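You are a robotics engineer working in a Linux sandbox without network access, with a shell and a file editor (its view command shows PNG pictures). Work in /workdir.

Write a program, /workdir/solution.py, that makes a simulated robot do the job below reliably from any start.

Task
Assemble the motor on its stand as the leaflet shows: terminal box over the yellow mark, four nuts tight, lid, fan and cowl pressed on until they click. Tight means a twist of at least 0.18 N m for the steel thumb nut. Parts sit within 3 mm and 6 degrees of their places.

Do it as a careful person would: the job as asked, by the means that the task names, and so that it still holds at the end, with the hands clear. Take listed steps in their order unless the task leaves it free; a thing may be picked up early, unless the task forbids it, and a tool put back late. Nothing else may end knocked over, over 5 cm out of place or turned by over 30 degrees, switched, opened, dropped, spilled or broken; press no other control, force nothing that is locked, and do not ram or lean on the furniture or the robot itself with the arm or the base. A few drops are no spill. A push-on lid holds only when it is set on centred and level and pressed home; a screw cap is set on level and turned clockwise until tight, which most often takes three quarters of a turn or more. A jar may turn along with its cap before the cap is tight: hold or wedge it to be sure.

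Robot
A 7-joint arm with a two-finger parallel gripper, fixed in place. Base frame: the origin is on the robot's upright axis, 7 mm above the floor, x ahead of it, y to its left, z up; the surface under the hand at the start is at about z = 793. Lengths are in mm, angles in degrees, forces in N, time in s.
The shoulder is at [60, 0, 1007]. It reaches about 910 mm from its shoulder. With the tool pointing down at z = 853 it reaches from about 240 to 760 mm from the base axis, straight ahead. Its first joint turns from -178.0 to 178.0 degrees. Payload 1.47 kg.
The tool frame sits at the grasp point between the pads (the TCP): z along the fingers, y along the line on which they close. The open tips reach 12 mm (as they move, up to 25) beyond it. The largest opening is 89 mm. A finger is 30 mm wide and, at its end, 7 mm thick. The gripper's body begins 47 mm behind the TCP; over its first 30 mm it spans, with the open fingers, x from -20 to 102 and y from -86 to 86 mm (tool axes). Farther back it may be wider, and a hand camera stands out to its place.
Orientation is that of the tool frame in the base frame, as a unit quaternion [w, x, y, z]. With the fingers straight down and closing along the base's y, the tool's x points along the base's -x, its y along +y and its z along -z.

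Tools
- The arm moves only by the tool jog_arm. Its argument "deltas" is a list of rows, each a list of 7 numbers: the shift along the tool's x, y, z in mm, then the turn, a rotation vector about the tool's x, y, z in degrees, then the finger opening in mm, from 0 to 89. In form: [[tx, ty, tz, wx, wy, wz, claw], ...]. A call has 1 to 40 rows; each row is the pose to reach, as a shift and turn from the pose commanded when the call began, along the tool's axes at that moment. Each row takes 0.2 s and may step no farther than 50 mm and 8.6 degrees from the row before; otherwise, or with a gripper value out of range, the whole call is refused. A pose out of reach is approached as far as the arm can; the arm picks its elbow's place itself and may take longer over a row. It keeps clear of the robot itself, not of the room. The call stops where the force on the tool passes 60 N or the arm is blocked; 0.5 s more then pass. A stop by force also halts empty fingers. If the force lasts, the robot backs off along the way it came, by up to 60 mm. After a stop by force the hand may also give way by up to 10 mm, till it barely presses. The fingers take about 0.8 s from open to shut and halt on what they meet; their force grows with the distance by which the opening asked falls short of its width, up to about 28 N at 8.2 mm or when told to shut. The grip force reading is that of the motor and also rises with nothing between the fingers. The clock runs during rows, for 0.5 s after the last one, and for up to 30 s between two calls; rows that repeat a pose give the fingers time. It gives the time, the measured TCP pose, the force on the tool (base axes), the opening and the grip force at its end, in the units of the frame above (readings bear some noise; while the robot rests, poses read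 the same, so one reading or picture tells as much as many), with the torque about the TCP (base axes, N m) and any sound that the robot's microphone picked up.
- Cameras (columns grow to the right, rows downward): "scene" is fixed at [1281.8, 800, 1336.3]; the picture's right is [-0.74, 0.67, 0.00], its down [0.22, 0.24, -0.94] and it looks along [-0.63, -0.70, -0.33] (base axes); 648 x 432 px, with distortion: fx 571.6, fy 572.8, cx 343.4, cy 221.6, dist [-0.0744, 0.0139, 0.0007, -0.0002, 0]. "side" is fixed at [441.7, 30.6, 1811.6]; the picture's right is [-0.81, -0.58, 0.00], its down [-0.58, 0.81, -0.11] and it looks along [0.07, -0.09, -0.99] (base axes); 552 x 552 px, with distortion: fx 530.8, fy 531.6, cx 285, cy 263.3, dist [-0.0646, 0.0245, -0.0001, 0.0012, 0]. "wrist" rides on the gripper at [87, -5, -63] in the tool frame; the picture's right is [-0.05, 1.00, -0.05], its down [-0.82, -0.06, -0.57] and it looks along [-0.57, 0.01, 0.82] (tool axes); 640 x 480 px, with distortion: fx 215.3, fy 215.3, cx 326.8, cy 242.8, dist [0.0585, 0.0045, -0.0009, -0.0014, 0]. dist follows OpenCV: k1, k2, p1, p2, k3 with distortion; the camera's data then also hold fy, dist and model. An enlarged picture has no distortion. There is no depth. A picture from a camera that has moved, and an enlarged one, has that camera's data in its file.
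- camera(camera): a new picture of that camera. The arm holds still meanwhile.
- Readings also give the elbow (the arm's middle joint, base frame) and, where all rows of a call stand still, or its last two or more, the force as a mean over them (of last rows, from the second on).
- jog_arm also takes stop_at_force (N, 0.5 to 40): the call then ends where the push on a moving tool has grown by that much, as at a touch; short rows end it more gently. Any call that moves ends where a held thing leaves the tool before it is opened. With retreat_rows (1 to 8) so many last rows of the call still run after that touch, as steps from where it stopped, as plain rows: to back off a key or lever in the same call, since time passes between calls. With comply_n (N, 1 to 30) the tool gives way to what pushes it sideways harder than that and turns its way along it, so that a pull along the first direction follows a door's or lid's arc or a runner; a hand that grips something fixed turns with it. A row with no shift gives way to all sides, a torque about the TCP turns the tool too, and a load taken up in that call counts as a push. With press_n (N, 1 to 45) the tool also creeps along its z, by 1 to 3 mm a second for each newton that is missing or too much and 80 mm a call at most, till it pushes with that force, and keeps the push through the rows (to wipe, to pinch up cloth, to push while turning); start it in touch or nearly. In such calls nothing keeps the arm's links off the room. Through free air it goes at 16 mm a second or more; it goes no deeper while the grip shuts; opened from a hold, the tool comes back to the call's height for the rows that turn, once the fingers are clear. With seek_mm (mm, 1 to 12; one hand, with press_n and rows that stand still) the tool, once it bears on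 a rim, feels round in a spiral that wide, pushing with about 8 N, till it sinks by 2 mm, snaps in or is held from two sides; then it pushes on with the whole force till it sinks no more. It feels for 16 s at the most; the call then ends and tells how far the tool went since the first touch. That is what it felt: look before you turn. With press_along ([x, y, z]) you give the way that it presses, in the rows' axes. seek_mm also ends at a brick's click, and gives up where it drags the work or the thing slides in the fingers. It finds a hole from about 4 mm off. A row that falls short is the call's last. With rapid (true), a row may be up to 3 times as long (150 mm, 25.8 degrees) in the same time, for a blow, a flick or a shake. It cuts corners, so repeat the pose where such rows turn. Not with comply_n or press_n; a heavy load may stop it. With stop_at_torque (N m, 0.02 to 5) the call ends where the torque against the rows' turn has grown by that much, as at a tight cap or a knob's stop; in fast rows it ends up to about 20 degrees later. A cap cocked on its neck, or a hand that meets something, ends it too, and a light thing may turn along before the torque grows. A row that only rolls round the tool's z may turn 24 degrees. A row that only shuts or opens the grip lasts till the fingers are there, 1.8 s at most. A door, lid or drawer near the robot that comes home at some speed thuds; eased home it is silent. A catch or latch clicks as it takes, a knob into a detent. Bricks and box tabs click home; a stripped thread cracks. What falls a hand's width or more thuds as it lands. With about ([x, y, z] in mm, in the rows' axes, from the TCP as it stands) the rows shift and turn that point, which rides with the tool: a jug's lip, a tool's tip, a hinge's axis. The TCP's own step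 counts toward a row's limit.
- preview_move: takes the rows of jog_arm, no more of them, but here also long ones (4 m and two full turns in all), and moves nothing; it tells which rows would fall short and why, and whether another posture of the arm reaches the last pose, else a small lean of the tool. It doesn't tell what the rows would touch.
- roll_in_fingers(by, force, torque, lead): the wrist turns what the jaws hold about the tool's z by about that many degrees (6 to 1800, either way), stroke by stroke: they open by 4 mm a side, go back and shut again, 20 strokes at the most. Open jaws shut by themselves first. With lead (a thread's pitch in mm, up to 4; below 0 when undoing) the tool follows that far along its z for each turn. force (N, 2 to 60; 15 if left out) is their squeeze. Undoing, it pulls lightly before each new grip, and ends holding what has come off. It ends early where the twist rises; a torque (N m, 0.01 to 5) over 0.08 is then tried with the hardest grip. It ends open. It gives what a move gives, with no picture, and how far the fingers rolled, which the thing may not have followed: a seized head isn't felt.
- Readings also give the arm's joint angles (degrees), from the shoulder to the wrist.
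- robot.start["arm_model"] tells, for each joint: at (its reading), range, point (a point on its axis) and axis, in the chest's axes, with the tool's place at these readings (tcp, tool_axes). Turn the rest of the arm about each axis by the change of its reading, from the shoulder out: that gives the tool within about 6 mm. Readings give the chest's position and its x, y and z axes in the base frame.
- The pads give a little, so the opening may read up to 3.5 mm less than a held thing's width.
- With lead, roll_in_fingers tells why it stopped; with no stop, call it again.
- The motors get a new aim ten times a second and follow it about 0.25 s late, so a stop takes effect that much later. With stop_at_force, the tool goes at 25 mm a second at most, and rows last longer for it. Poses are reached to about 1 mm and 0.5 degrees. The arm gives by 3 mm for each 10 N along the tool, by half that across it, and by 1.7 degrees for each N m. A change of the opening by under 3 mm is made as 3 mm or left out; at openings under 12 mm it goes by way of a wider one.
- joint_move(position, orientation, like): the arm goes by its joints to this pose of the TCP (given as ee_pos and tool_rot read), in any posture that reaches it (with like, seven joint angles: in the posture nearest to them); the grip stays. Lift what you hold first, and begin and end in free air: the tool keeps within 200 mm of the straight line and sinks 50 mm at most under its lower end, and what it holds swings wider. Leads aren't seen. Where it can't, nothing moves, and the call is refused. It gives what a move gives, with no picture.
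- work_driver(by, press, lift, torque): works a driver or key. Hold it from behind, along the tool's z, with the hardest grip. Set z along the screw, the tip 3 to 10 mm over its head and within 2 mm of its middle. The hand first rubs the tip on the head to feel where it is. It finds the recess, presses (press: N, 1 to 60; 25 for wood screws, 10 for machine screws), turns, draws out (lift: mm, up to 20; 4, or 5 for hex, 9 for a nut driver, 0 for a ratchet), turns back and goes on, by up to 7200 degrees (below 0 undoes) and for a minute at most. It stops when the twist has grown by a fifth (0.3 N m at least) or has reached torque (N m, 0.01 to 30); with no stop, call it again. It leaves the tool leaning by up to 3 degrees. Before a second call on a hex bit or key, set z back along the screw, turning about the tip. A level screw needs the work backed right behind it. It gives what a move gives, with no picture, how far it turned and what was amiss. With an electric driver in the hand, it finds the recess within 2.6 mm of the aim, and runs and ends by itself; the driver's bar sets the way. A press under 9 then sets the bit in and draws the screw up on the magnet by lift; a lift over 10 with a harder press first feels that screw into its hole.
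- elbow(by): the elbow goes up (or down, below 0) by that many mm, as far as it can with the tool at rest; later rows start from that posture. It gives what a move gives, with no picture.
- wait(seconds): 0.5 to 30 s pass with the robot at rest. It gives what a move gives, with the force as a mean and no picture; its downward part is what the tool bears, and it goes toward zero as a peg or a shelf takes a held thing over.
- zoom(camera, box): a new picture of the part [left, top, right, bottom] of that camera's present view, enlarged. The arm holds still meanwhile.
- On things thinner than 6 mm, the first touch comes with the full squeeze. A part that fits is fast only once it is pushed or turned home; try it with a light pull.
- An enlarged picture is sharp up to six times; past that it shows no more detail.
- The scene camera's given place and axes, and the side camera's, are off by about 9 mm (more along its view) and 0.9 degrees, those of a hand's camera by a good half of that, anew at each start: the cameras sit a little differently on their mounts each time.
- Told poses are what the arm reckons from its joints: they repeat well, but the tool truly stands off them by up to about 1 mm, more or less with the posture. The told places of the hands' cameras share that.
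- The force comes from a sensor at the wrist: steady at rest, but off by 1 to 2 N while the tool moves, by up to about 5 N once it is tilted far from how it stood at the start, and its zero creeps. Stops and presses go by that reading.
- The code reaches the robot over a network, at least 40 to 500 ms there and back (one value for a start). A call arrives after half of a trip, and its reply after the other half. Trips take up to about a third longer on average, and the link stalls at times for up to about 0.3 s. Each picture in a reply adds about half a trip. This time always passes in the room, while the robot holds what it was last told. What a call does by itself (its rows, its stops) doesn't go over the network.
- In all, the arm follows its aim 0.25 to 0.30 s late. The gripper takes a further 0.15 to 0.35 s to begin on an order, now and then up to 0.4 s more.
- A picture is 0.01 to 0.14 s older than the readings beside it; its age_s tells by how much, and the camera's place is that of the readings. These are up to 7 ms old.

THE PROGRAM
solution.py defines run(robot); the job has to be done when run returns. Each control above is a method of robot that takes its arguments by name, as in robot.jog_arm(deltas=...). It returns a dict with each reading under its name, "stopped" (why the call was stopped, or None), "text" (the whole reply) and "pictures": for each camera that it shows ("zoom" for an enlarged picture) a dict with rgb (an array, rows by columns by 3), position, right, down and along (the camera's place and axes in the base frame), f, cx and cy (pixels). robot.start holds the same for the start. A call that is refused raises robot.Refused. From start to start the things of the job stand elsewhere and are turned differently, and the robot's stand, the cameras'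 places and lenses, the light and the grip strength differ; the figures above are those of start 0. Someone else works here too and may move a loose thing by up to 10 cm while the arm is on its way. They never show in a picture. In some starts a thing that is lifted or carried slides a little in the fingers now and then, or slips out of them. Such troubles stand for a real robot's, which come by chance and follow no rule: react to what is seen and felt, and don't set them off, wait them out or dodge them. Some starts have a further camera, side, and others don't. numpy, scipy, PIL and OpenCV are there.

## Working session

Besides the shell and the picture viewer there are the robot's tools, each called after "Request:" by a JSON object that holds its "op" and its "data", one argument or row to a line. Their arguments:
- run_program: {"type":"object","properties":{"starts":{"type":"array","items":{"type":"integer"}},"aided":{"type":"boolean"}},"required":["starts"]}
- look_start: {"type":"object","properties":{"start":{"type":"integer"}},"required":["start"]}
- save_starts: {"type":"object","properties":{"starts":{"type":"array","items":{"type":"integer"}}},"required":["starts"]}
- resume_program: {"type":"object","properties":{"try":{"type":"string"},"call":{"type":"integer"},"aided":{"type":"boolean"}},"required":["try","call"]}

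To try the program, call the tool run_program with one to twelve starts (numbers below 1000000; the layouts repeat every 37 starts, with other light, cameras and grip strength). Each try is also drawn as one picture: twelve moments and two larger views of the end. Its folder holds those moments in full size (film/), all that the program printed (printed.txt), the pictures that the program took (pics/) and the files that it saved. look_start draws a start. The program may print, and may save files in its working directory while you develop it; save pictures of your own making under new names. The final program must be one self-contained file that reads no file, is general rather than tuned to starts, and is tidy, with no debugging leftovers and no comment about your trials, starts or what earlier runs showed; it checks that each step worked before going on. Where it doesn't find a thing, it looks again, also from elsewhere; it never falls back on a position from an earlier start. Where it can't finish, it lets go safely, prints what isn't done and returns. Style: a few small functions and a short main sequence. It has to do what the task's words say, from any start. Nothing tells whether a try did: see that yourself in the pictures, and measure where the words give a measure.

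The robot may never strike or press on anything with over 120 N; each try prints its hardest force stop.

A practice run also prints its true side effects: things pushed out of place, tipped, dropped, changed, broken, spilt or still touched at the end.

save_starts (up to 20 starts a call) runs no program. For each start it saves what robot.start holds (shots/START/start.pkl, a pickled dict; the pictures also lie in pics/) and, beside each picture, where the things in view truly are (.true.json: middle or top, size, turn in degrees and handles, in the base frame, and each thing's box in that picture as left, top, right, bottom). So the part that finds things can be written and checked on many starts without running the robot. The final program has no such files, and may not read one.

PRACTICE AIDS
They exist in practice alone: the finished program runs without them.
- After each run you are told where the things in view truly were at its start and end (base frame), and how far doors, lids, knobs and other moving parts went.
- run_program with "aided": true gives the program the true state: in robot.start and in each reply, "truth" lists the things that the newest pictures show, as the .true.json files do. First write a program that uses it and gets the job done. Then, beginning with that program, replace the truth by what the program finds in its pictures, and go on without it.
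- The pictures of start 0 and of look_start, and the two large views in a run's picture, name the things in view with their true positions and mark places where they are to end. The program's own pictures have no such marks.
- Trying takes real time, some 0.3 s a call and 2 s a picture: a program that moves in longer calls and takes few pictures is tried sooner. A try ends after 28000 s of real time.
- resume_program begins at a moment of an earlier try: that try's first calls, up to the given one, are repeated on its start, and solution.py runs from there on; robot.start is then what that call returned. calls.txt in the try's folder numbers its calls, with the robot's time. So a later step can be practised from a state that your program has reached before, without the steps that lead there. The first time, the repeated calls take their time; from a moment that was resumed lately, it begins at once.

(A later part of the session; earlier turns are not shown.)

```bash
cd /workdir && cat src/45_eye.py src/50_plan.py src/55_seats.py src/60_handler.py
```

```text
class Eye:
    """The wrist camera."""

    def __init__(self, robot, arm):
        self.robot, self.arm = robot, arm
        self.lens = robot.camera(camera="wrist")["pictures"]["wrist"]
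        self.mount = inverse(arm.pose) @ camera_pose(self.lens)
        self.correction = np.eye(4)

    def post(self, point, height, lean=15.0, aside=0.0):
        """A pose of the tool that has the camera about this high over a point, which the fingers leave in sight."""
        tool = tool_at(point, [aside, -lean, 0])
        sight = carry(turn(y=-17), UP) * height + self.mount[:3, 3]
        for _ in range(3):
            tool = within_reach(shift(*point - carry(tool, sight)) @ tool)
        return tool

    def view(self, point, radius):
        """An enlarged picture of what lies within the radius of a point."""
        seen = carry(inverse(self.arm.pose @ self.mount @ self.correction), point)
        depth, focal, size = max(seen[2], 30), self.lens["f"], np.array(self.lens["rgb"].shape[1::-1])
        flat = seen[:2] / depth
        half = size * min(0.5, radius * focal * norm(seen) / depth ** 2 / size[1])
        pixel = flat * (1 + self.lens.get("dist", [0])[0] * flat @ flat) * focal + [self.lens["cx"], self.lens["cy"]]
        pixel = np.clip(pixel, half, size - half)
        reply = self.robot.zoom(camera="wrist", box=[int(value) for value in np.r_[pixel - half, pixel + half]])
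        return View(reply["pictures"]["zoom"], self.correction, Thing(hand(round(self.arm.opening)), self.arm.pose))
# ---------------------------------------------------------------- planning grasps

GAP = 4.0
STEEP, SLANTED = (0, 10, -10, 20, -20), (30, -30, 38, -38, 45, -45, 52, -52, 60, -60)
ROUND, SQUARE = range(0, 360, 15), range(0, 360, 90)


@dataclass
class Grasp:
    """The tool's pose in the frame of a part, the part's width between the fingers, and whether it suits a seat."""
    pose: np.ndarray
    width: float
    tilt: float
    cost: float
    seats: bool = False

    def tips(self, shape):
        """How the part may be tilted when it is let go on the table, each with its cost."""
        angles = {max(0, abs(self.tilt) - lean) for lean in range(17, 80, 8)}
        return [(angle / 2, shape.resting(turn(*self.pose[:3, 1] * angle * np.sign(self.tilt)))) for angle in angles]


def grasps(width, level, floor, yaws, tilts=STEEP + SLANTED, offsets=(0,), depth=0.0, cost=0.0):
    """Grasps with the finger tips at that level of the part's axis, or depth beyond, and no corner below floor."""
    found = []
    for yaw, tilt, offset in product(yaws, tilts, offsets):
        corner = np.sign(tilt) * max(0, 15 - (level - floor) / (abs(np.sin(np.radians(tilt))) + 1e-6))
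        pose = turn(z=yaw) @ shift(offset, 0, level) @ turn(y=tilt) @ DOWN @ shift(-corner, 0, depth - tip_reach(width))
        found.append(Grasp(pose, width, tilt, cost + abs(offset) / 20, tilt in STEEP and not cost))
    return found


@lru_cache
def grasps_all_round(shape):
    """Grasps for a part that lies on another face."""
    return [Grasp(turn(z=yaw) @ shift(z=level) @ turn(y=tilt) @ DOWN @ shift(aside, 0, 4 - tip_reach(width)),
                  width, tilt, 1 + abs(aside) / 5)
            for width, level, yaws in BELTS.get(shape, ())
            for yaw, tilt, aside in product(yaws, range(-180, 180, 8), (-10, 0, 10))]


ACROSS = [sign * tilt for sign in (1, -1) for tilt in (30, 45, 55, 65, 75, 85)]
GRASPS = {
    BEARING: grasps(30, 3.2, 1.3, ROUND),
    # The stator swings between the finger tips unless they close in line with its terminal box.
    STATOR: grasps(70.8, 57, 56, (0, 180)) + sum((grasps(70.8, 62, 56, [yaw], cost=1 + abs(wrap(yaw, 180)) / 10)
                                                  for yaw in ROUND), []),
    BOARD: grasps(28, 8, 2, (90, 270), offsets=(0, 4, -4)) + grasps(20, 8, 2, (0, 180)),
    LID: grasps(40.3, 11, 2, (90, 270), offsets=(0, 6, -6)) + grasps(32.3, 11, 2, (0, 180)),
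    ROTOR: grasps(9.6, 108, 0, ROUND, STEEP) + grasps(37, 66, 0, ROUND, ACROSS, depth=8)
    + grasps(9.6, 114, 0, ROUND, ACROSS, depth=7, cost=12),
    SHIELD: grasps(66, 8, 2, SQUARE),
    NUT: grasps(23.7, 8.5, 2, ROUND, SLANTED) + grasps(23.7, 8.5, 7.5, ROUND, STEEP),
    FAN: grasps(18, 13, 11.5, ROUND),
    COWL: grasps(70.8, 20, 3, ROUND),
}
BELTS = {  # width, level and yaws at which a tumbled part can be gripped
    BEARING: [(30, 4.5, ROUND)], BOARD: [(28, 8.5, (90, 270)), (20, 8.5, (0, 180))],
    LID: [(40.3, 12, (90, 270)), (32.3, 12, (0, 180))], SHIELD: [(66, 5, SQUARE), (66, 9, SQUARE)],
    NUT: [(23.7, 7, ROUND), (23.7, 10, ROUND)], FAN: [(58, 2, ROUND)], COWL: [(70.8, 12, ROUND), (70.8, 22, ROUND)],
}


def strain(tool):
    """How awkward a pose of the tool is for the arm; infinite where it is out of reach."""
    if not 140 < stretch_of(tool) <= FULL_STRETCH or tool[2, 2] > -0.1:
        return np.inf
    _, _, bend, roll = posture_of(tool)
    if abs(roll) > ROLL_LIMIT or not 12 < bend < 150:
        return np.inf
    lean = angle_between(tool[:3, 2], -UP)
    return (roll / 130) ** 2 + lean / 10 + (lean / 40) ** 2 + 12 * abs(tool[2, 1])


def clearance(tool, opening, points, level):
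    """How far the hand and the wrist stay from the points and the table, with a margin that grows toward the wrist."""
    shape = hand(round(opening))
    local = carry(inverse(tool), points)
    local = local[np.all(np.abs(local - [30, 0, -120]) < [115, 120, 195], axis=1)]
    gaps = distance_to(shape.solids, local) + 0.05 * np.minimum(local[:, 2] + 25, 0)
    table = carry(tool, shape.skin)[:, 2] - level + 0.05 * np.minimum(shape.skin[:, 2] + 25, 0)
    elbow, wrist, _, _ = posture_of(tool)
    joints = [norm(points[::7] - joint).min() - 70 for joint in (wrist, 0.7 * wrist + 0.3 * elbow)]
    return min(gaps.min(initial=25), 6 * (table.min() - 0.3), *joints)


def crowding(tool, opening, points, level):
    gap = clearance(tool, opening, points, level)
    return np.inf if gap < 0.4 else 0.5 * max(0, 4 - gap) ** 2 + 0.15 * max(0, 10 - gap)


def plan(bench, part, choices, places, ways=(), tipped=False):
    """The best of the grasps for taking the part to one of the places, with that place, or None.

    ways are further motions of the part about its place that the arm has to be able to make. A part that cannot
    be righted in one go may be left tipped.
    """
    around = bench.skin(part)
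    best, least, tried = None, np.inf, 0
    for cost, grasp in cheapest((strain(part.pose @ grasp.pose) + grasp.cost + tipped * abs(grasp.tilt) / 3, grasp)
                                for grasp in choices):
        if cost >= least or tried > 25:
            break
        opening = grasp.width and grasp.width + 2 * GAP
        cost += crowding(part.pose @ grasp.pose, opening, around, bench.level)
        if cost >= least or clearance(part.pose @ grasp.pose, opening, part.skin, 0) < 1:
            continue
        tried += best is not None
        tips = grasp.tips(part.shape) if tipped else [(0, np.eye(4))]
        for more, place in cheapest((extra + strain(place @ tip @ grasp.pose), place @ tip)
                                    for (extra, tip), place in product(tips, places) if cost + extra < least):
            if cost + more >= least:
                break
            more += crowding(place @ grasp.pose, opening, around, bench.level)
            if cost + more < least and all(strain(tool) + crowding(tool, grasp.width, around, bench.level) < np.inf
                                           for tool in (about(place[:3, 3], way) @ place @ grasp.pose for way in ways)):
                best, least = (grasp, place), cost + more
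    DBG.cost = least  #DBG
    return best


def cheapest(pairs):
    return sorted((pair for pair in pairs if pair[0] < np.inf), key=lambda pair: pair[0])


def turns_of(shape, pose):
    """All the poses in which a shape looks the same as in this one."""
    return [pose @ turn(z=yaw) for yaw in range(0, 360, shape.period if shape.period > 45 else 15)]
# ---------------------------------------------------------------- the job

@dataclass
class Seat:
    """Where a part belongs on its base.

    It is lined up at the height hover and lowered until it meets that force. Below the height slack it is home or
    will drop home; below the height mouth it has entered a press fit.
    """
    shape: Shape
    base: Shape
    at: tuple
    hover: float
    force: float = 8.0
    slack: float = 2.2
    mouth: float = 0.0
    clicks: bool = False


NUT_SEATS = [Seat(NUT, STAND, (*at, 140), 22, 4) for at in STUDS]
BODY = [Seat(BEARING, STAND, (0, 0, 51), 28, slack=4.2), Seat(STATOR, STAND, (0, 0, 48), 28),
        Seat(BOARD, STATOR, (0, -53, 46), 40), Seat(LID, STATOR, (0, -53, 46.5), 40, clicks=True),
        Seat(ROTOR, STAND, (0, 0, 22), 115, 10), Seat(BEARING, ROTOR, (0, 0, 94.5), 64, mouth=42.3),
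        Seat(SHIELD, STAND, (0, 0, 121.3), 50, 5)]
COVERS = [Seat(FAN, SHIELD, (0, 0, 23.2), 50, mouth=12, clicks=True),
          Seat(COWL, SHIELD, (0, 0, 13.3), 45, 5, clicks=True)]
IN_HOLDER = Seat(ROTOR, HOLDER, (0, 0, 5.5), 55)
# ---------------------------------------------------------------- looking round

TABLE = 797.0  # roughly; the stand tells the true level
LEDGES = (7, 14, 47, 140)  # heights on and against the motor where a dropped part may come to rest


class Scout:
    """Gets the hand about without touching anything, and keeps the knowledge of the bench up to date."""

    def __init__(self, robot):
        self.robot, self.arm = robot, Arm(robot)
        self.eye = Eye(robot, self.arm)
        self.bench, self.load, self.surveys = None, None, 0
        self.home, self.mishaps = self.arm.pose, (Trouble, robot.Refused)

    def carried(self, tool):
        """The load, which is kept in the tool's frame, for that pose of the tool."""
        return [replace(self.load, pose=tool @ self.load.pose)] if self.load else []

    def is_clear(self, tool, points):
        opening = max(self.arm.claw, self.arm.opening)
        gaps = [other.distance_to(load.skin[::3]).min() for load in self.carried(tool) for other in self.bench.others()
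                if norm(other.middle - load.middle) < other.shape.radius + load.shape.radius + 15]
        gaps += [load.skin[:, 2].min() - self.bench.level for load in self.carried(tool)]
        return min(gaps, default=99) > 14 and clearance(tool, opening, points, self.bench.level + 15) > 10

    def go(self, goal):
        """Goes to a pose, no higher than it takes to pass over everything."""
        if abs(self.arm.joints[2]) > 25 and not self.load and goal[2, 3] > self.bench.level + 190:
            self.arm.rise(max(1, self.bench.level + 300 - self.arm.aim[2, 3]))
            with suppress(self.robot.Refused):
                self.arm.settle(self.arm.aim)
        points, heights, route = self.bench.skin()[::2], [], self.arm.route(goal)
        for tool in route:
            lifts = np.arange(0, 400, 15.0)
            heights.append(next((lift for lift in lifts if self.is_clear(within_reach(shift(z=lift) @ tool), points)), 400))
        heights = np.max([heights[:1] + heights[:-1], heights, heights[1:] + heights[-1:]], axis=0)
        heights[0] = max(heights[0], self.arm.aim[2, 3] - route[0][2, 3])
        heights[-1] = max(heights[-1], goal[2, 3] - route[-1][2, 3])
        heights = np.minimum(np.maximum.accumulate(heights), np.maximum.accumulate(heights[::-1])[::-1])
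        corners = [self.arm.aim, *(shift(z=height) @ tool for height, tool in zip(heights, route)), goal]
        self.arm.follow([within_reach(pose) for leg in zip(corners, corners[1:])
                         for pose in steps_between(*leg, 26 if self.load else 42, 7)])

    def see(self, thing, *left_out, centre=None, radius=None):
        """The thing as a close picture from here shows it."""
        view = self.eye.view(thing.middle if centre is None else centre, radius or thing.shape.radius + 10)
        return fit(thing, [view], self.bench.others(*left_out) + self.carried(self.arm.pose))

    def look(self, point, height, radius, aside=0):
        """Goes to where the camera has a free sight of a point, and takes a picture."""
        self.arm.claw, points = WIDE_OPEN, self.bench.skin()
        screens = [thing for thing in self.bench.others() if thing.distance_to(point) > 2]
        usual = np.clip((norm((point - SHOULDER)[:2]) - 440) / 6, -20, 15)
        posts = [self.eye.post(point, height + more, usual + lean, aside + side)
                 for more, side, lean in product((0, 70), (0, -20, 20), (0, 15, -15))]
        posts.sort(key=lambda post: hidden_from(carry(post, self.eye.mount[:3, 3]), point[None], screens)[0])
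        self.go(next((post for post in posts if strain(post) < np.inf and self.is_clear(post, points)),
                     self.eye.post(point, height + 150, usual)))
        return self.eye.view(point, radius)

    def spot_stand(self):
        """Looks for the stand from high up, first where the scene camera is aimed."""
        scene = self.robot.start["pictures"]["scene"]
        gaze = scene["position"] + np.array(scene["along"]) * (900 - scene["position"][2]) / scene["along"][2]
        self.arm.claw = WIDE_OPEN
        self.arm.rise(max(1, TABLE + 375 - self.arm.pose[2, 3]))
        for aside in (0, 25, -25, 50, -50, 80, -80):
            centre = SHOULDER * [1, 1, 0] + carry(turn(z=bearing_of(gaze) + aside), [550, 0, TABLE])
            self.home = self.eye.post(centre, 470, 20)
            self.arm.settle(self.home)
            view = self.eye.view(centre, 260)
            for hunch in candidates(STAND, np.eye(4), view, TABLE, 1):
                stand = fit(replace(hunch, play=(5, 5, 12, 0, 0, 4)), [view])
                if stand.score > SURE:
                    return stand, view
        raise Trouble("the stand is not to be seen")

    def get_bearings(self):
        """Finds the stand, sets the camera right by looking at it from all sides, and surveys the bench."""
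        stand, view = self.spot_stand()
        self.bench, views = Bench(stand), [view]
        for attitude, offset in (([0, -30, 0], (-10, 0, -260)), ([0, 0, 0], (-60, 110, -200)), ([0, 0, 90], (0, 0, -195)),
                                 ([0, 0, 0], (-60, -110, -200)), ([0, 0, -90], (0, 0, -195))):
            self.go(within_reach(tool_at(stand.pose[:3, 3], attitude) @ shift(*offset)))
            views.append(self.eye.view(stand.middle + 8 * UP, 85))
        stand, self.eye.correction = calibrate(stand, views)
        if stand.score < SURE:
            raise Trouble("the stand could not be measured")
        self.bench = Bench(stand)
        self.survey(KIT, views[:1])

    def survey(self, wanted, views=()):
        """Looks over all of the bench, each time from other places."""
        stand = self.bench.motor[0].pose[:3, 3]
        frame = shift(*stand) @ turn(z=bearing_of(stand) + (0, 20, -20)[self.surveys % 3])
        aside, spread = (0, 18, -18)[self.surveys % 3], 1 + 0.2 * (self.surveys % 2)
        self.surveys += 1
        self.arm.rise(max(1, self.bench.level + 300 - self.arm.aim[2, 3]))
        spots = ((0, 0), (-220, 0), (-220, -250), (0, -250), (200, -250), (200, 0), (200, 250), (0, 250), (-220, 250))
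        views = [*views] + [self.look(carry(frame, [x, y * spread, 0]), 420, 160, aside) for x, y in spots]
        self.bench.update(views, wanted)

    def search(self, shape, seats):
        """Seeks a missing thing on its seats, on the bench and on the motor, pausing after each attempt."""
        for seat in seats:
            yield self.inspect(Thing(shape, seat, ANYHOW))
        yield self.survey([shape])
        views = [self.look(self.bench.motor[0].middle, 280, 105, aside) for aside in (-25, 25)]
        yield self.bench.find(shape, rests_of(shape), views, LEDGES)
        yield self.survey([shape])

    def locate(self, shape, *seats):
        """A loose thing of that shape, freshly seen: one that was handled before, or else the one with most room."""
        def merit(thing):
            room = min(other.distance_to(thing.middle) for other in self.bench.others(thing))
            return min(room, 40) + 60 * thing.score + 200 * (thing.play != ON_TABLE or thing.score < SURE)

        search = self.search(shape, seats)
        for attempt in range(12):
            known = [thing for thing in self.bench.loose if thing.shape is shape]
            if self.bench.missing(shape) and (not known or attempt < 3):
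                next(search, None)
            elif found := self.revisit(max(known, key=merit), doubt=attempt > 0):
                return found
        raise Trouble(f"no {shape.name} is to be seen")

    def revisit(self, thing, doubt):
        """Looks at a thing and what is round it. Gives the thing if it is still there."""
        if thing.play == ON_TABLE:
            self.bench.update([self.look(thing.middle, 300, 140)], [thing.shape])
            if thing not in self.bench.loose:
                return None
            if thing.score > CLEAR and thing.pose[2, 2] > 0.99 and not doubt:
                return thing
        return self.inspect(thing)

    def inspect(self, thing):
        """Makes out from two sides how a thing lies or sits. Gives it, or forgets it if it is not there."""
        shape, bench = thing.shape, self.bench
        views = [self.look(thing.middle, 240, shape.radius + 28, aside) for aside in (-20, 20)]
        bench.loose = [other for other in bench.loose if other is not thing]
        screens, raised = bench.others(), thing.skin[:, 2].min() > bench.level + 30
        hunches = [replace(thing, pose=shift(z=height) @ thing.pose) for height in range(0, 1 + 48 * raised, 8)]
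        hunches += [] if raised else bench.hunches(shape, rests_of(shape), views)
        DBG.quiet = 1  #DBG
        fits = best_first(fit(replace(hunch, play=ANYHOW), views, screens) for hunch in hunches)
        DBG.quiet = 0; DBG.log('hunches', ' '.join('%.0f:%.2f' % (angle_between(t.pose[:3, 2], UP), t.score) for t in fits)); DBG.keep(thing, views, bench)  #DBG
        found = fit(right_way_round(fits[0], views, screens) if shape is ROTOR else fits[0], views, screens)
        bench.loose += [found] * (found.score > SURE)
        return found if found.score > SURE else None


# ---------------------------------------------------------------- handling parts

SLIDING = (3, 0.3, 3, 0.3, 4, 3)


class Handler(Scout):
    """Picks parts up and puts them down."""

    width, as_gripped = 0.0, None

    def reach_for(self, part, grasp):
        """Brings the open fingers over a part, with a last look at it. Gives the tool's pose for the grasp."""
        self.arm.claw, back = grasp.width and grasp.width + 2 * GAP, shift(z=-48)
        self.go(within_reach(part.pose @ grasp.pose @ back))
        seen = self.see(replace(part, play=ON_TABLE), part)
        if seen.score < SEEN or norm(seen.middle - part.middle) > 6:
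            raise Trouble(f"the {part.shape.name} has been moved")
        part.pose = seen.pose
        self.arm.move(within_reach(part.pose @ grasp.pose @ back))
        return part.pose @ grasp.pose

    def take(self, part, grasp):
        part.score = 0.0
        if self.arm.feel(self.reach_for(part, grasp), 7):
            raise Trouble(f"something is in the way of the {part.shape.name}")
        self.arm.grip(0)
        if abs(self.arm.opening - grasp.width) > 3.5:
            raise Trouble(f"the fingers missed the {part.shape.name}")
        view, screens = self.eye.view(part.middle, part.shape.radius + 6), self.bench.others(part)
        gripped = fit(replace(part, play=(1.5, 1.5, 0, 0, 0, 3)), [view], screens)
        gripped, to_tool = gripped if gripped.score > SEEN else part, inverse(self.arm.pose)
        self.as_gripped = to_tool @ fit(replace(gripped, play=SLIDING), [view], screens, self.arm.pose[:3, :3]).pose
        self.load, self.width = replace(gripped, pose=to_tool @ gripped.pose), self.arm.opening
        DBG.log('took', part.shape.name, 'opening', self.width, 'off', six_of(self.load.pose @ grasp.pose))  #DBG
        self.bench.loose.remove(part)

    def pick_up(self, part, grasp):
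        self.take(part, grasp)
        if self.arm.feel(within_reach(shift(z=22) @ self.arm.aim), 16):
            raise Trouble(f"the {part.shape.name} is stuck")

    def holds(self):
        return self.load is not None and self.arm.opening > self.width - 5

    def check_load(self):
        """Looks whether the load has slid in the fingers, and takes account of that."""
        name, tool = self.load.shape.name, self.arm.pose
        expected = Thing(self.load.shape, tool @ self.as_gripped, SLIDING)
        view = self.eye.view(expected.middle, expected.shape.radius + 6)
        seen = fit(expected, [view], self.bench.others(), tool[:3, :3])
        before, after = (view.project(carry(thing.pose, thing.edges[:, :3])) for thing in (expected, seen))
        slide = np.abs(after - before).mean() / view.scale_at(expected.middle)
        DBG.log('slid %.2f' % slide, six_of(inverse(expected.pose) @ seen.pose), 'opening', self.arm.opening)  #DBG
        if not self.holds() or seen.score < SEEN or slide > 2:
            raise Trouble(f"the {name} has slipped")
        if slide > 0.6:
            self.load.pose = inverse(tool) @ seen.pose @ inverse(self.as_gripped) @ self.load.pose
            self.as_gripped = inverse(tool) @ seen.pose

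    def tool_for(self, place, height=0.0):
        return shift(z=height) @ place @ inverse(self.load.pose)

    def release(self, place, play):
        """Lets the load go, expecting it to end in that place, and draws the fingers back."""
        part, self.load = Thing(self.load.shape, place, play), None
        self.bench.loose.append(part)
        self.draw_back()
        return part

    def draw_back(self):
        if self.arm.claw < self.arm.opening - 2:
            self.arm.grip(self.arm.opening + 2 * GAP)
        self.arm.move(within_reach(self.arm.aim @ shift(z=-55)), 15)

    def set_down(self, place):
        self.go(within_reach(self.tool_for(place, 35)))
        self.arm.feel(self.tool_for(place, -3), 2.5 + abs(self.arm.force[2]))
        self.release(place, ANYHOW)

    def move_aside(self, part):
        """Sets a part where it can be gripped better, turning it upright, or else moves what hems it in."""
        for thing in sorted(self.bench.loose, key=lambda other: other.distance_to(part.skin).min() - 99 * (other is part)):
            if thing.shape in GRASPS and thing.distance_to(part.skin).min() < 70:
                tipped = thing.shape in BELTS and thing.pose[2, 2] < 0.97
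                choices = GRASPS[thing.shape] + (grasps_all_round(thing.shape) if tipped else [])
                choice = plan(self.bench, thing, choices, self.bench.free_places(thing), tipped=tipped)
                DBG.plan('aside', thing, choice)  #DBG
                if choice:
                    self.pick_up(thing, choice[0])
                    return self.set_down(choice[1])
        raise Trouble(f"the {part.shape.name} cannot be gripped")

    def put_load_away(self):
        points, places = self.bench.skin(), self.bench.free_places(self.carried(self.arm.pose)[0])
        tools = [self.tool_for(place) for place in places]
        choices = cheapest((strain(tool) + crowding(tool, self.width + 2 * GAP, points, self.bench.level - 2), place)
                           for tool, place in zip(tools, places))
        if choices and not self.arm.feel(within_reach(shift(z=30) @ self.arm.aim), 14):
            self.set_down(choices[0][1])
        else:
            self.arm.feel(shift(z=self.bench.level - self.carried(self.arm.aim)[0].skin[:, 2].min()) @ self.arm.aim, 3)

    def recover(self):
        """After a mishap: puts down what is still in the fingers, and gets clear."""
        with suppress(*self.mishaps):
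            if self.holds():
                self.put_load_away()
        try:
            for part in self.carried(self.arm.pose):
                fallen = shift(*part.middle[:2], self.bench.level) @ rests_of(part.shape)[0]
                return self.release(part.pose, ANYHOW) if self.holds() else self.release(fallen, ON_TABLE)
            self.draw_back()
        except self.mishaps:
            with suppress(*self.mishaps):
                self.arm.settle(self.home)
```

```bash
cd /workdir && cat src/70_job.py dev/dbg.py tools/build.sh; ls tools dev; cat tools/ed.py
```

```text
SNUG, FIRMLY_TIGHT, TIGHT = 0.11, 0.215, 0.26  # N m; the task's 0.18 with a margin for the sensor's noise
PITCH = 1.0
SEATED, STROKES = (1.5, 1.5, 1.5, 2, 2, 2), (turn(z=60), turn(z=-60))
POKES = [shift(*carry(turn(z=angle), [radius, 0, 0])) for radius, count in ((0, 2), (1.2, 5), (2.4, 9))
         for angle in np.arange(count) * 720 / count]
THUMBS = {LID: grasps(0, 28, 28, (90, 270), STEEP, (1, -1)), FAN: grasps(0, 26, 26, ROUND, STEEP),
          COWL: grasps(0, 42, 42, ROUND, STEEP), BEARING: grasps(4.5, 11, 11, ROUND, STEEP)}


class Fitter(Handler):
    """Builds the motor."""

    idle_twist = 0.0

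    def pose_of(self, seat):
        base = self.bench.all_of(seat.base)[0].pose
        return shift(*carry(base, seat.at)) @ turn(z=heading(base[:3, 0]))

    def sits(self, part, seat, proud=0.0):
        """Whether a part is on its seat, or no more than that height proud of it."""
        miss = inverse(self.pose_of(seat)) @ part.pose
        miss[2, 3] -= np.clip(miss[2, 3], 0, proud)
        yaw = wrap(heading(miss[:3, 0]), part.shape.period) if part.shape.period > 45 else 0
        DBG.log('sits?', part.shape.name, miss[:3, 3], 'tilt %.1f yaw %.1f score %.2f' % (angle_between(miss[:3, 2], UP), yaw, part.score))  #DBG
        return part.score > SEEN and norm(miss[:3, 3]) < 3.2 and angle_between(miss[:3, 2], UP) < 4.5 and abs(yaw) < 3

    def find(self, seat):
        """The part for a seat."""
        seats = [IN_HOLDER] * (seat.shape is ROTOR and not self.bench.missing(HOLDER)) + [seat] * (seat is not IN_HOLDER)
        return self.locate(seat.shape, *map(self.pose_of, seats))

    def plan_for(self, part, seat):
        choices = [grasp for grasp in GRASPS[part.shape] if grasp.seats or seat is IN_HOLDER]
        ways = [shift(z=seat.hover), *STROKES * (part.shape is NUT)]
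        choice = plan(self.bench, part, choices, turns_of(part.shape, self.pose_of(seat)), ways)
        DBG.plan('seat on ' + seat.base.name, part, choice)  #DBG
        return choice

    def fetch(self, part, seat):
        """Picks a part up so that it can go on its seat, by way of another place if need be. Gives its pose there."""
        for _ in range(5):
            choice = self.plan_for(part, seat)
            if choice:
                self.pick_up(part, choice[0])
                return choice[1]
            if part.shape is ROTOR and seat is not IN_HOLDER:
                self.stand_rotor_up(part)
            else:
                self.move_aside(part)
            part = self.find(seat)
        raise Trouble(f"the {part.shape.name} cannot be gripped as it has to be")

    def line_up(self, seat, place):
        """Brings the load over its seat, going by pictures of both. Gives the pose it is to end in."""
        base, spin = self.bench.all_of(seat.base)[0], inverse(self.pose_of(seat)) @ place
        self.go(within_reach(self.tool_for(place, seat.hover)))
        self.check_load()
        seen = self.see(replace(base, play=FIRM if base.shape is not STATOR else (1, 1, 0, 0, 0, 3)), base)
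        DBG.log('base moved', six_of(inverse(base.pose) @ seen.pose))  #DBG
        if seen.score > SEEN:
            base.pose = seen.pose
        place = self.pose_of(seat) @ spin
        self.arm.move(within_reach(self.tool_for(place, seat.hover)))
        return place

    def insert(self, seat, place):
        """Lowers the load onto its seat, trying round about where it catches on a rim."""
        def gap():
            return (self.arm.pose @ self.load.pose)[2, 3] - place[2, 3]

        for offset in 2 * POKES:
            if offset is POKES[0]:
                place = self.line_up(seat, place)
            else:
                self.arm.follow([shift(z=2.5) @ self.arm.aim, self.tool_for(offset @ place, gap() + 2.5)])
            self.arm.feel(self.tool_for(offset @ place, -2.5), seat.force)
            DBG.log('gap %.1f' % gap(), self.arm.force, (self.arm.pose @ self.load.pose - place)[:2, 3])  #DBG
            if not self.holds():
                break
            if seat.slack < gap() < seat.mouth:
                self.arm.press(-UP, 14, lambda: gap() < seat.mouth - 10)
            if gap() < max(seat.slack, seat.mouth):
                return shift(z=gap() * (gap() > seat.slack)) @ place
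        raise Trouble(f"the {seat.shape.name} does not go onto its seat")

    def put_on(self, part, seat):
        """Puts a loose part on its seat unless it is there already."""
        if self.sits(part, seat, seat.mouth):
            return part
        return self.confirm(self.release(self.insert(seat, self.fetch(part, seat)), SEATED), seat, seat.mouth)

    def confirm(self, part, seat, proud=0.0):
        """Makes sure by sight that a part is on its seat."""
        seen = self.see(replace(part, play=SEATED), part)
        if self.sits(seen, seat, proud) and seen.score > SURE and part.shape is not STATOR:
            return part
        part = self.inspect(part)
        if not part or not self.sits(part, seat, proud):
            raise Trouble(f"the {seat.shape.name} is not on its seat")
        return part

    def stand_rotor_up(self, rotor):
        if self.bench.missing(HOLDER):
            self.move_aside(rotor)
            self.survey([])
            raise Trouble("the rotor holder was not to be seen")
        self.put_on(rotor, IN_HOLDER)

    def clear_stand(self):
        """A rotor that leans on something might topple or be in the way, so it goes into its holder early."""
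        if any(abs(rotor.pose[2, 2]) > 0.15 for rotor in self.bench.all_of(ROTOR)):
            self.stand_rotor_up(self.find(IN_HOLDER))

    def install(self, seat):
        part = self.put_on(self.find(seat), seat)
        if seat.clicks or seat.mouth:
            self.press_home(part, seat)
            part = self.confirm(part, seat)
        self.bench.loose.remove(part)
        self.bench.motor.append(part)
        self.arm.clicked = False

    def press_home(self, part, seat):
        """Presses on a part with the finger tips, slanting inward so that the motor does not tip."""
        def is_home():
            return self.arm.clicked if seat.clicks else self.arm.pose[2, 3] < (home @ choice[0].pose)[2, 3] - 1.5

        home = shift(z=self.pose_of(seat)[2, 3] - part.pose[2, 3]) @ part.pose
        choice = plan(self.bench, part, THUMBS[part.shape], [home])
        if not choice:
            raise Trouble(f"the {part.shape.name} is out of reach")
        self.arm.feel(shift(z=home[2, 3] - part.pose[2, 3] - 8) @ self.reach_for(part, choice[0]), 4)
        overhang = (self.bench.motor[0].middle - part.middle) * [1, 1, 0]
        self.arm.press(overhang / 230 - UP, 52, is_home)
        self.draw_back()
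        part.pose = home
        if seat.clicks and not self.arm.clicked:
            raise Trouble(f"the {part.shape.name} does not click")

    def room_to_turn(self, tool, stud, way):
        """How far the tool can turn about a stud: anticlockwise for way 1, clockwise for -1."""
        points = self.bench.skin(*self.bench.motor)
        for angle in range(8, 329, 8):
            turned = about(stud, turn(z=way * angle)) @ tool
            if strain(turned) + crowding(turned, 32, points, self.bench.level) == np.inf:
                break
        return angle - 8

    def grasp_to_turn(self, nut):
        choice = plan(self.bench, nut, [grasp for grasp in GRASPS[NUT] if grasp.seats], [nut.pose], STROKES)
        if not choice:
            raise Trouble("a nut is out of reach")
        return choice[0]

    def take_hold(self):
        self.idle_twist = self.arm.torque[2]
        self.arm.grip(0)
        if abs(self.arm.opening - 23.7) > 3:
            raise Trouble("the nut is not between the fingers")

    def screw(self, stud, angle, **options):
        """Turns the gripped nut clockwise, stroke by stroke. Tells whether it went all the way."""
        arm = self.arm
        while angle > 0:
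            if self.room_to_turn(arm.aim, stud, -1) < min(angle + 24, 100):
                arm.grip(arm.opening + 2 * GAP)
                arm.send(arm.helix(stud, self.room_to_turn(arm.aim, stud, 1)))
                self.take_hold()
            stroke = min(angle, max(8, self.room_to_turn(arm.aim, stud, -1) - 16))
            if not arm.send(arm.helix(stud, -stroke, PITCH), **options):
                return False
            angle -= stroke
        return True

    def run_nut_on(self, seat):
        """Starts a nut on its stud and runs it down to just above the shield."""
        stud = self.pose_of(seat)[:3, 3]
        if any(norm((nut.middle - stud)[:2]) < 9 for nut in self.bench.motor):
            return
        nut = self.find(seat)
        if self.sits(nut, seat):
            self.take(nut, self.grasp_to_turn(nut))
            place = nut.pose
        else:
            place = self.fetch(nut, seat)
            place = self.insert(seat, place @ turn(z=self.room_to_turn(self.tool_for(place, seat.hover), stud, 1) - 8))
        stud = self.carried(self.arm.aim)[0].middle
        self.arm.move(shift(z=-3.5) @ self.arm.aim)
        self.screw(stud, min(290, self.room_to_turn(self.arm.aim, stud, -1) - 24))
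        threaded = shift(z=self.arm.pose[2, 3] - self.arm.aim[2, 3]) @ self.arm.aim
        self.arm.move(threaded)
        if not self.arm.feel(shift(z=6) @ threaded, 3):
            raise Trouble("the nut did not catch the thread")
        self.arm.move(threaded)
        nut, self.load = Thing(NUT, shift(z=-5) @ place), None
        self.bench.motor.append(nut)
        free = self.screw(stud, 1700, stop_at_torque=0.1)
        DBG.log('run down', free, self.arm.pose[2, 3] - threaded[2, 3], self.arm.force, self.arm.torque)  #DBG
        self.draw_back()

    def tighten(self, nut, goal):
        """Turns a nut until it takes that twist. Gives the angle that it took."""
        if self.arm.feel(self.reach_for(nut, self.grasp_to_turn(nut)), 7):
            raise Trouble("something is in the way of a nut")
        self.take_hold()
        angle, twists = 0, [0.0, 0.0, 0.05]
        while twists[-1] < goal and sorted(twists)[-3] < FIRMLY_TIGHT:
            step = 20 if max(twists[-2:]) < 0.045 else 6
            self.screw(nut.middle, step)
            angle += step
            twists.append(self.arm.torque[2] - self.idle_twist)
            if angle > 2600:
                raise Trouble("a nut does not get tight")
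        DBG.log('twists', angle, np.array(twists[3:][-12:]), self.arm.force)  #DBG
        self.draw_back()
        return angle

    def tighten_nuts(self):
        """Goes round the nuts crosswise, first to snug them, then until none of them gives any more."""
        nuts = self.bench.all_of(NUT)
        for nut, goal in zip(2 * nuts, 4 * [SNUG] + 4 * [TIGHT]):
            self.tighten(nut, goal)
        for _ in range(3):
            if max(self.tighten(nut, TIGHT) for nut in nuts) <= 30:
                break

    def persist(self, step, *arguments):
        for tries_left in range(7, -1, -1):
            try:
                DBG.step(step.__name__, arguments)  #DBG
                return step(*arguments)
            except self.mishaps:
                DBG.trouble(sys.exc_info()[1], self)  #DBG
                self.recover()
                if not tries_left:
                    raise


def run(robot):
    robot = Spy(robot)  #DBG
    fitter = Fitter(robot)
    steps = [("finding the parts", fitter.get_bearings), ("clearing the stand", fitter.clear_stand)]
    steps += [(seat.shape.name, fitter.install, seat) for seat in BODY]
    steps += [(seat.shape.name, fitter.run_nut_on, seat) for seat in NUT_SEATS]
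    steps += [("tightening the nuts", fitter.tighten_nuts)]
    steps += [(seat.shape.name, fitter.install, seat) for seat in COVERS]
    steps = DBG.select(fitter, steps)  #DBG
    for done, (_, *step) in enumerate(steps):
        try:
            fitter.persist(*step)
            DBG.save(fitter)  #DBG
        except fitter.mishaps as trouble:
            print(f"Stopped because {trouble}. Not done:", ", ".join(name for name, *_ in steps[done:]))
            break
    with suppress(*fitter.mishaps):
        fitter.arm.rise(80)
    DBG.end(fitter)  #DBG
import os, pickle, time, sys
np.set_printoptions(precision=2, suppress=True, linewidth=200)
class _Dbg:
    n=0; k=0; clock=0; troubles=0; calls=0; on=True; t0=time.time(); truth=None; quiet=0; out='.'
    def log(s,*a):
        with open(s.out+'/log.txt','a') as f: print('[%d]'%s.calls,*a,file=f)
    def fit(s,t,views,screens):
        if not s.on or s.quiet or sys._getframe(2).f_code.co_name in('<genexpr>','update'): return
        s.n+=1; os.makedirs(s.out+'/fit',exist_ok=True); pose=t.pose
        s.log('fit%03d'%s.n,t.shape.name,pose[:3,3],'yaw %.1f tilt %.1f score %.2f'%(heading(pose[:3,0]),angle_between(pose[:3,2],UP),t.score),sys._getframe(2).f_code.co_name)
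        for k,v in enumerate(views[-2:]):
            im=v.picture['rgb'][...,::-1].copy(); 
            for _,e in sights_of(t,np.r_[t.edges,t.shape.fine],[v],screens):
              for u in trace(v,inverse(v.pose)@pose,e)[0]: cv2.circle(im,(int(u.real*16),int(u.imag*16)),22,(0,255,0),-1,cv2.LINE_AA,4)
            cv2.imwrite(s.out+'/fit/%03d_%d_c%d.jpg'%(s.n,k,s.calls),im)
    def plan(s,what,part,choice):
        if not choice: return s.log('PLAN',what,part.shape.name,'none')
        g,p=choice; f=lambda T:'r%d att %s bend %d'%(norm((T[:3,3]-SHOULDER)[:2]),attitude_of(T).round(),posture_of(T)[2])
        s.log('PLAN',what,part.shape.name,'w',g.width,'tilt',g.tilt,'cost %.1f'%s.cost,f(part.pose@g.pose),'->',f(p@g.pose),'tip %d'%angle_between(p[:3,2],UP))
    def keep(s,thing,views,bench):
        if s.on and s.out=='.':
            T=lambda L:[(t.shape.name,t.pose,t.play,t.score) for t in L]
            pickle.dump(dict(thing=T([thing]),motor=T(bench.motor),loose=T(bench.loose),used=bench.used,views=[(v.picture,inverse(v.told)@v.pose,v.carrier.pose) for v in views]),open('insp_c%d.pkl'%s.calls,'wb'))
    def step(s,n,a): s.log('STEP',s.k,n,[x.shape.name for x in a],'sim %d real %d'%(s.clock,time.time()-s.t0))
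    def trouble(s,t,f):
        import traceback
        m='TROUBLE step %d call %d: %s <%s>'%(s.k,s.calls,str(t)[:200],' '.join(x.name for x in traceback.extract_tb(t.__traceback__)[1:])); s.log(m,f.arm.text[-200:] if f.arm.stopped else ''); print(m[:150]); s.troubles+=1
        if s.troubles>=MAXT: s.end(f); raise SystemExit
    def select(s,f,steps):
        if RESUME:
            d=pickle.load(open(RESUME,'rb')); SH={x.name:x for x in [*KIT,STAND]}; T=lambda L:[Thing(SH[n],*r) for n,*r in L]
            f.bench=Bench(T(d['motor'])[0]); f.bench.motor,f.bench.loose,f.bench.used,f.eye.correction,f.arm.claw,s.k=T(d['motor']),T(d['loose']),d['used'],d['c'],d['claw'],d['k']; f.surveys=1
        return steps[s.k:LAST]
    def save(s,f):
        s.k+=1; T=lambda L:[(t.shape.name,t.pose,t.play,t.score) for t in L]
        pickle.dump(dict(motor=T(f.bench.motor),loose=T(f.bench.loose),used=f.bench.used,c=f.eye.correction,claw=f.arm.claw,k=s.k),open('st%02d_c%d.pkl'%(s.k,s.calls),'wb'))
    def end(s,f): print('steps',s.k,'sim %d real %d'%(s.clock,time.time()-s.t0)); s.log('END')
DBG=_Dbg()
_STD=('stopped','text','clock','ee_pos','tool_rot','contact_force','ft_torque','opening','grasp_force','joint angles','elbow',"joints allow a turn about the tool's z of",'chest position','chest axes','truth','pictures','arm_model','mean force')
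class Spy:
    def __init__(s,r): s._r=r; s.start=r.start; s.Refused=r.Refused; s._f=open('trace.txt','w'); DBG.truth=r.start.get('truth')
    def __getattr__(s,n):
        f=getattr(s._r,n)
        def g(**kw):
            r=f(**kw); DBG.calls+=1
            if r.get('truth'): DBG.truth=r['truth']
            k={a:b for a,b in kw.items() if a!='deltas'}
            if 'deltas' in kw: k['n']=len(kw['deltas']); k['d']=np.round(kw['deltas'][-1],1).tolist()
            ex={a:str(b)[:150] for a,b in r.items() if a not in _STD}
            if 'ee_pos' in r:
                DBG.clock=r['clock']
                print(DBG.calls,n,k,'->',r['clock'],r['ee_pos'],'F',r.get('mean force',r['contact_force']),r['ft_torque'],'o',r['opening'],r['grasp_force'],[round(j) for j in r['joint angles']],ex,file=s._f,flush=True)
                ex={a:b for a,b in ex.items() if 'changed by as much' not in b}
                if ex: DBG.log('   !',n,ex)
            else: print(DBG.calls,n,k,r['text'][:150] if n!='zoom' else '',file=s._f,flush=True)
            return r
        return g
#!/bin/bash
# usage: build.sh [LAST] [RESUME] [MAXT]
cd /workdir; { for f in src/*.py dev/dbg.py; do cat $f; echo; echo; done; echo "LAST=${1:-99}; RESUME='$2'; MAXT=${3:-8}"; } > solution.py; python3 -m py_compile solution.py
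dev:
base0.py
dbg.py
exp1.py
exp2.py
survey_sol.py

tools:
build.sh
cal2.py
det1.py
det2.py
ed.py
ins.py
lg.sh
lib.py
m_hand.py
m_hold.py
m_p2.py
m_parts.py
m_stand.py
m_stand0.py
m_stand2.py
meas.py
mont.py
ortho.py
plan1.py
q.pkl
q2.pkl
scores.py
sv.py
tr.py
truth.py
def sub(f,a,b,n=1):
    f='/workdir/'+f; s=open(f).read(); assert a in s,(f,a); open(f,'w').write(s.replace(a,b) if n==0 else s.replace(a,b,n))
def cut(f,a,b,new):
    f='/workdir/'+f; s=open(f).read(); i=s.index(a); j=s.index(b,i+1) if b else len(s); open(f,'w').write(s[:i]+new+s[j:])
```

```bash
cd /workdir && tools/build.sh 99 "" 10 && cat tools/lg.sh tools/det2.py tools/plan1.py tools/lib.py && ls runs | tail -20
```

```text
#!/bin/bash
# lg.sh run from to [pattern to drop]
awk -v a=$2 -v b=$3 '{n=substr($1,2)+0; if(n>=a&&n<=b)print}' /workdir/runs/$1/log.txt | grep -v "${4:-bench}" | sed 's/  */ /g; s/\[ /[/g' | cut -c1-${W:-170}
exec(open('/workdir/tools/sv.py').read())
DBG.quiet=1
import multiprocessing as mp
cv2.setNumThreads(1)
INV={v:k for k,v in NAMES.items()}; INV[LEAFLET]='leaflet'; INV[HOLDER]='holder'
def err(t,T):
    mid=carry(t.pose,t.shape.middle+([0,-16.8,0] if t.shape is STATOR else [0,154,0] if t.shape is LEAFLET else np.zeros(3)))
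    return min([norm((mid-o['centre'])[:2]) for o in T if o['name']==INV[t.shape]] or [-1])
def job(s):
    d=load(s); b=Bench(Thing(STAND,d['S'])); out='%2d '%s; t0=time.time(); T=d['T']+d['truth']+d['last']
    for sh in KIT:
        for rests in (rests_of(sh)[:1],rests_of(sh)[1:]):
            if b.missing(sh): b.find(sh,rests,d['SV'])
        if sh is ROTOR and not b.missing(sh): b.loose[-1]=right_way_round(b.loose[-1],d['SV'],b.others(b.loose[-1]))
        mine=[t for t in b.loose if t.shape is sh]; fp=max([t.score for t in DBG.found if b.has_room(t)]+[0])
        out+='%s %d/%d e%.0f%s|'%(sh.name.split()[-1][:3],100*min([t.score for t in mine] or [0]),100*fp,max([err(t,T) for t in mine] or [0]),' MISS' if b.missing(sh) else '')
    pickle.dump([(t.shape.name,t.pose) for t in b.others()],open('/workdir/tmp/bench%d.pkl'%s,'wb'))
    return out+'%.0fs'%(time.time()-t0)
if __name__=='__main__':
    for o in mp.Pool(2).imap(job,[int(a) for a in sys.argv[1:]] or sorted(SV)): print(o,flush=True)
exec(open('/workdir/tools/sv.py').read())
import multiprocessing as mp
SH={s.name:s for s in [*KIT,STAND]}
def job(s):
    B=[Thing(SH[n],P) for n,P in pickle.load(open('/workdir/tmp/bench%d.pkl'%s,'rb'))]
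    f=Fitter.__new__(Fitter); b=f.bench=Bench(B[0]); b.loose=B[1:]; b.used=[t.middle[:2] for t in B]; out='%2d '%s; t0=time.time()
    if any(b.missing(x) for x in KIT): return out+'incomplete'
    r=b.all_of(ROTOR)[0]
    for seat in [IN_HOLDER]*int(abs(r.pose[2,2])>.15)+BODY[:4]+[IN_HOLDER]+BODY[4:]+NUT_SEATS+COVERS:
        p=[t for t in b.loose if t.shape is seat.shape][0]; out+=p.shape.name.split()[-1][:3]+' '
        c=f.plan_for(p,seat)
        if not c:
            c=plan(b,p,GRASPS[p.shape],b.free_places(p))
            if not c: out+='STUCK '
            else: out+='(%d)'%c[0].tilt; p.pose=c[1]; c=f.plan_for(p,seat)
        out+='%d/%.0f '%(c[0].tilt,DBG.cost) if c else 'NONE '
        p.pose=f.pose_of(seat)
        if p.shape in THUMBS and not plan(b,p,THUMBS[p.shape],[p.pose]): out+='NOPRESS '
        if seat is not IN_HOLDER: b.loose.remove(p); b.motor.append(p)
        if p.shape is NUT:
            p.pose=shift(z=-5)@p.pose
            if not plan(b,p,[g for g in GRASPS[NUT] if g.tilt in STEEP],[p.pose],STROKES): out+='NOTIGHT '
    return out+'%.0fs'%(time.time()-t0)
if __name__=='__main__':
    for o in mp.Pool(2).imap(job,[int(a) for a in sys.argv[1:]] or sorted(SV)): print(o,flush=True)
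import glob,json,sys,os
_src=''
for f in sorted(glob.glob('/workdir/src/*.py'))+['/workdir/dev/dbg.py']:
    exec(compile(open(f).read(),f,'exec'),globals())
sys.path.insert(0,'/workdir/tools')
from truth import truth,start
from mont import mont
def loadpic(p):
    d=json.load(open(p[:-4]+'.json')); d=dict(d); d['rgb']=cv2.imread(p)[...,::-1].copy(); return d
DBG.out='/workdir/tmp'
029_start25
029_start26
030_start26
031_start26
032_start26
033_start1
033_start10
033_start11
033_start12
033_start13
033_start17
033_start2
033_start4
033_start5
033_start6
033_start7
033_start9
034_start7
035_start7
036_start9
```

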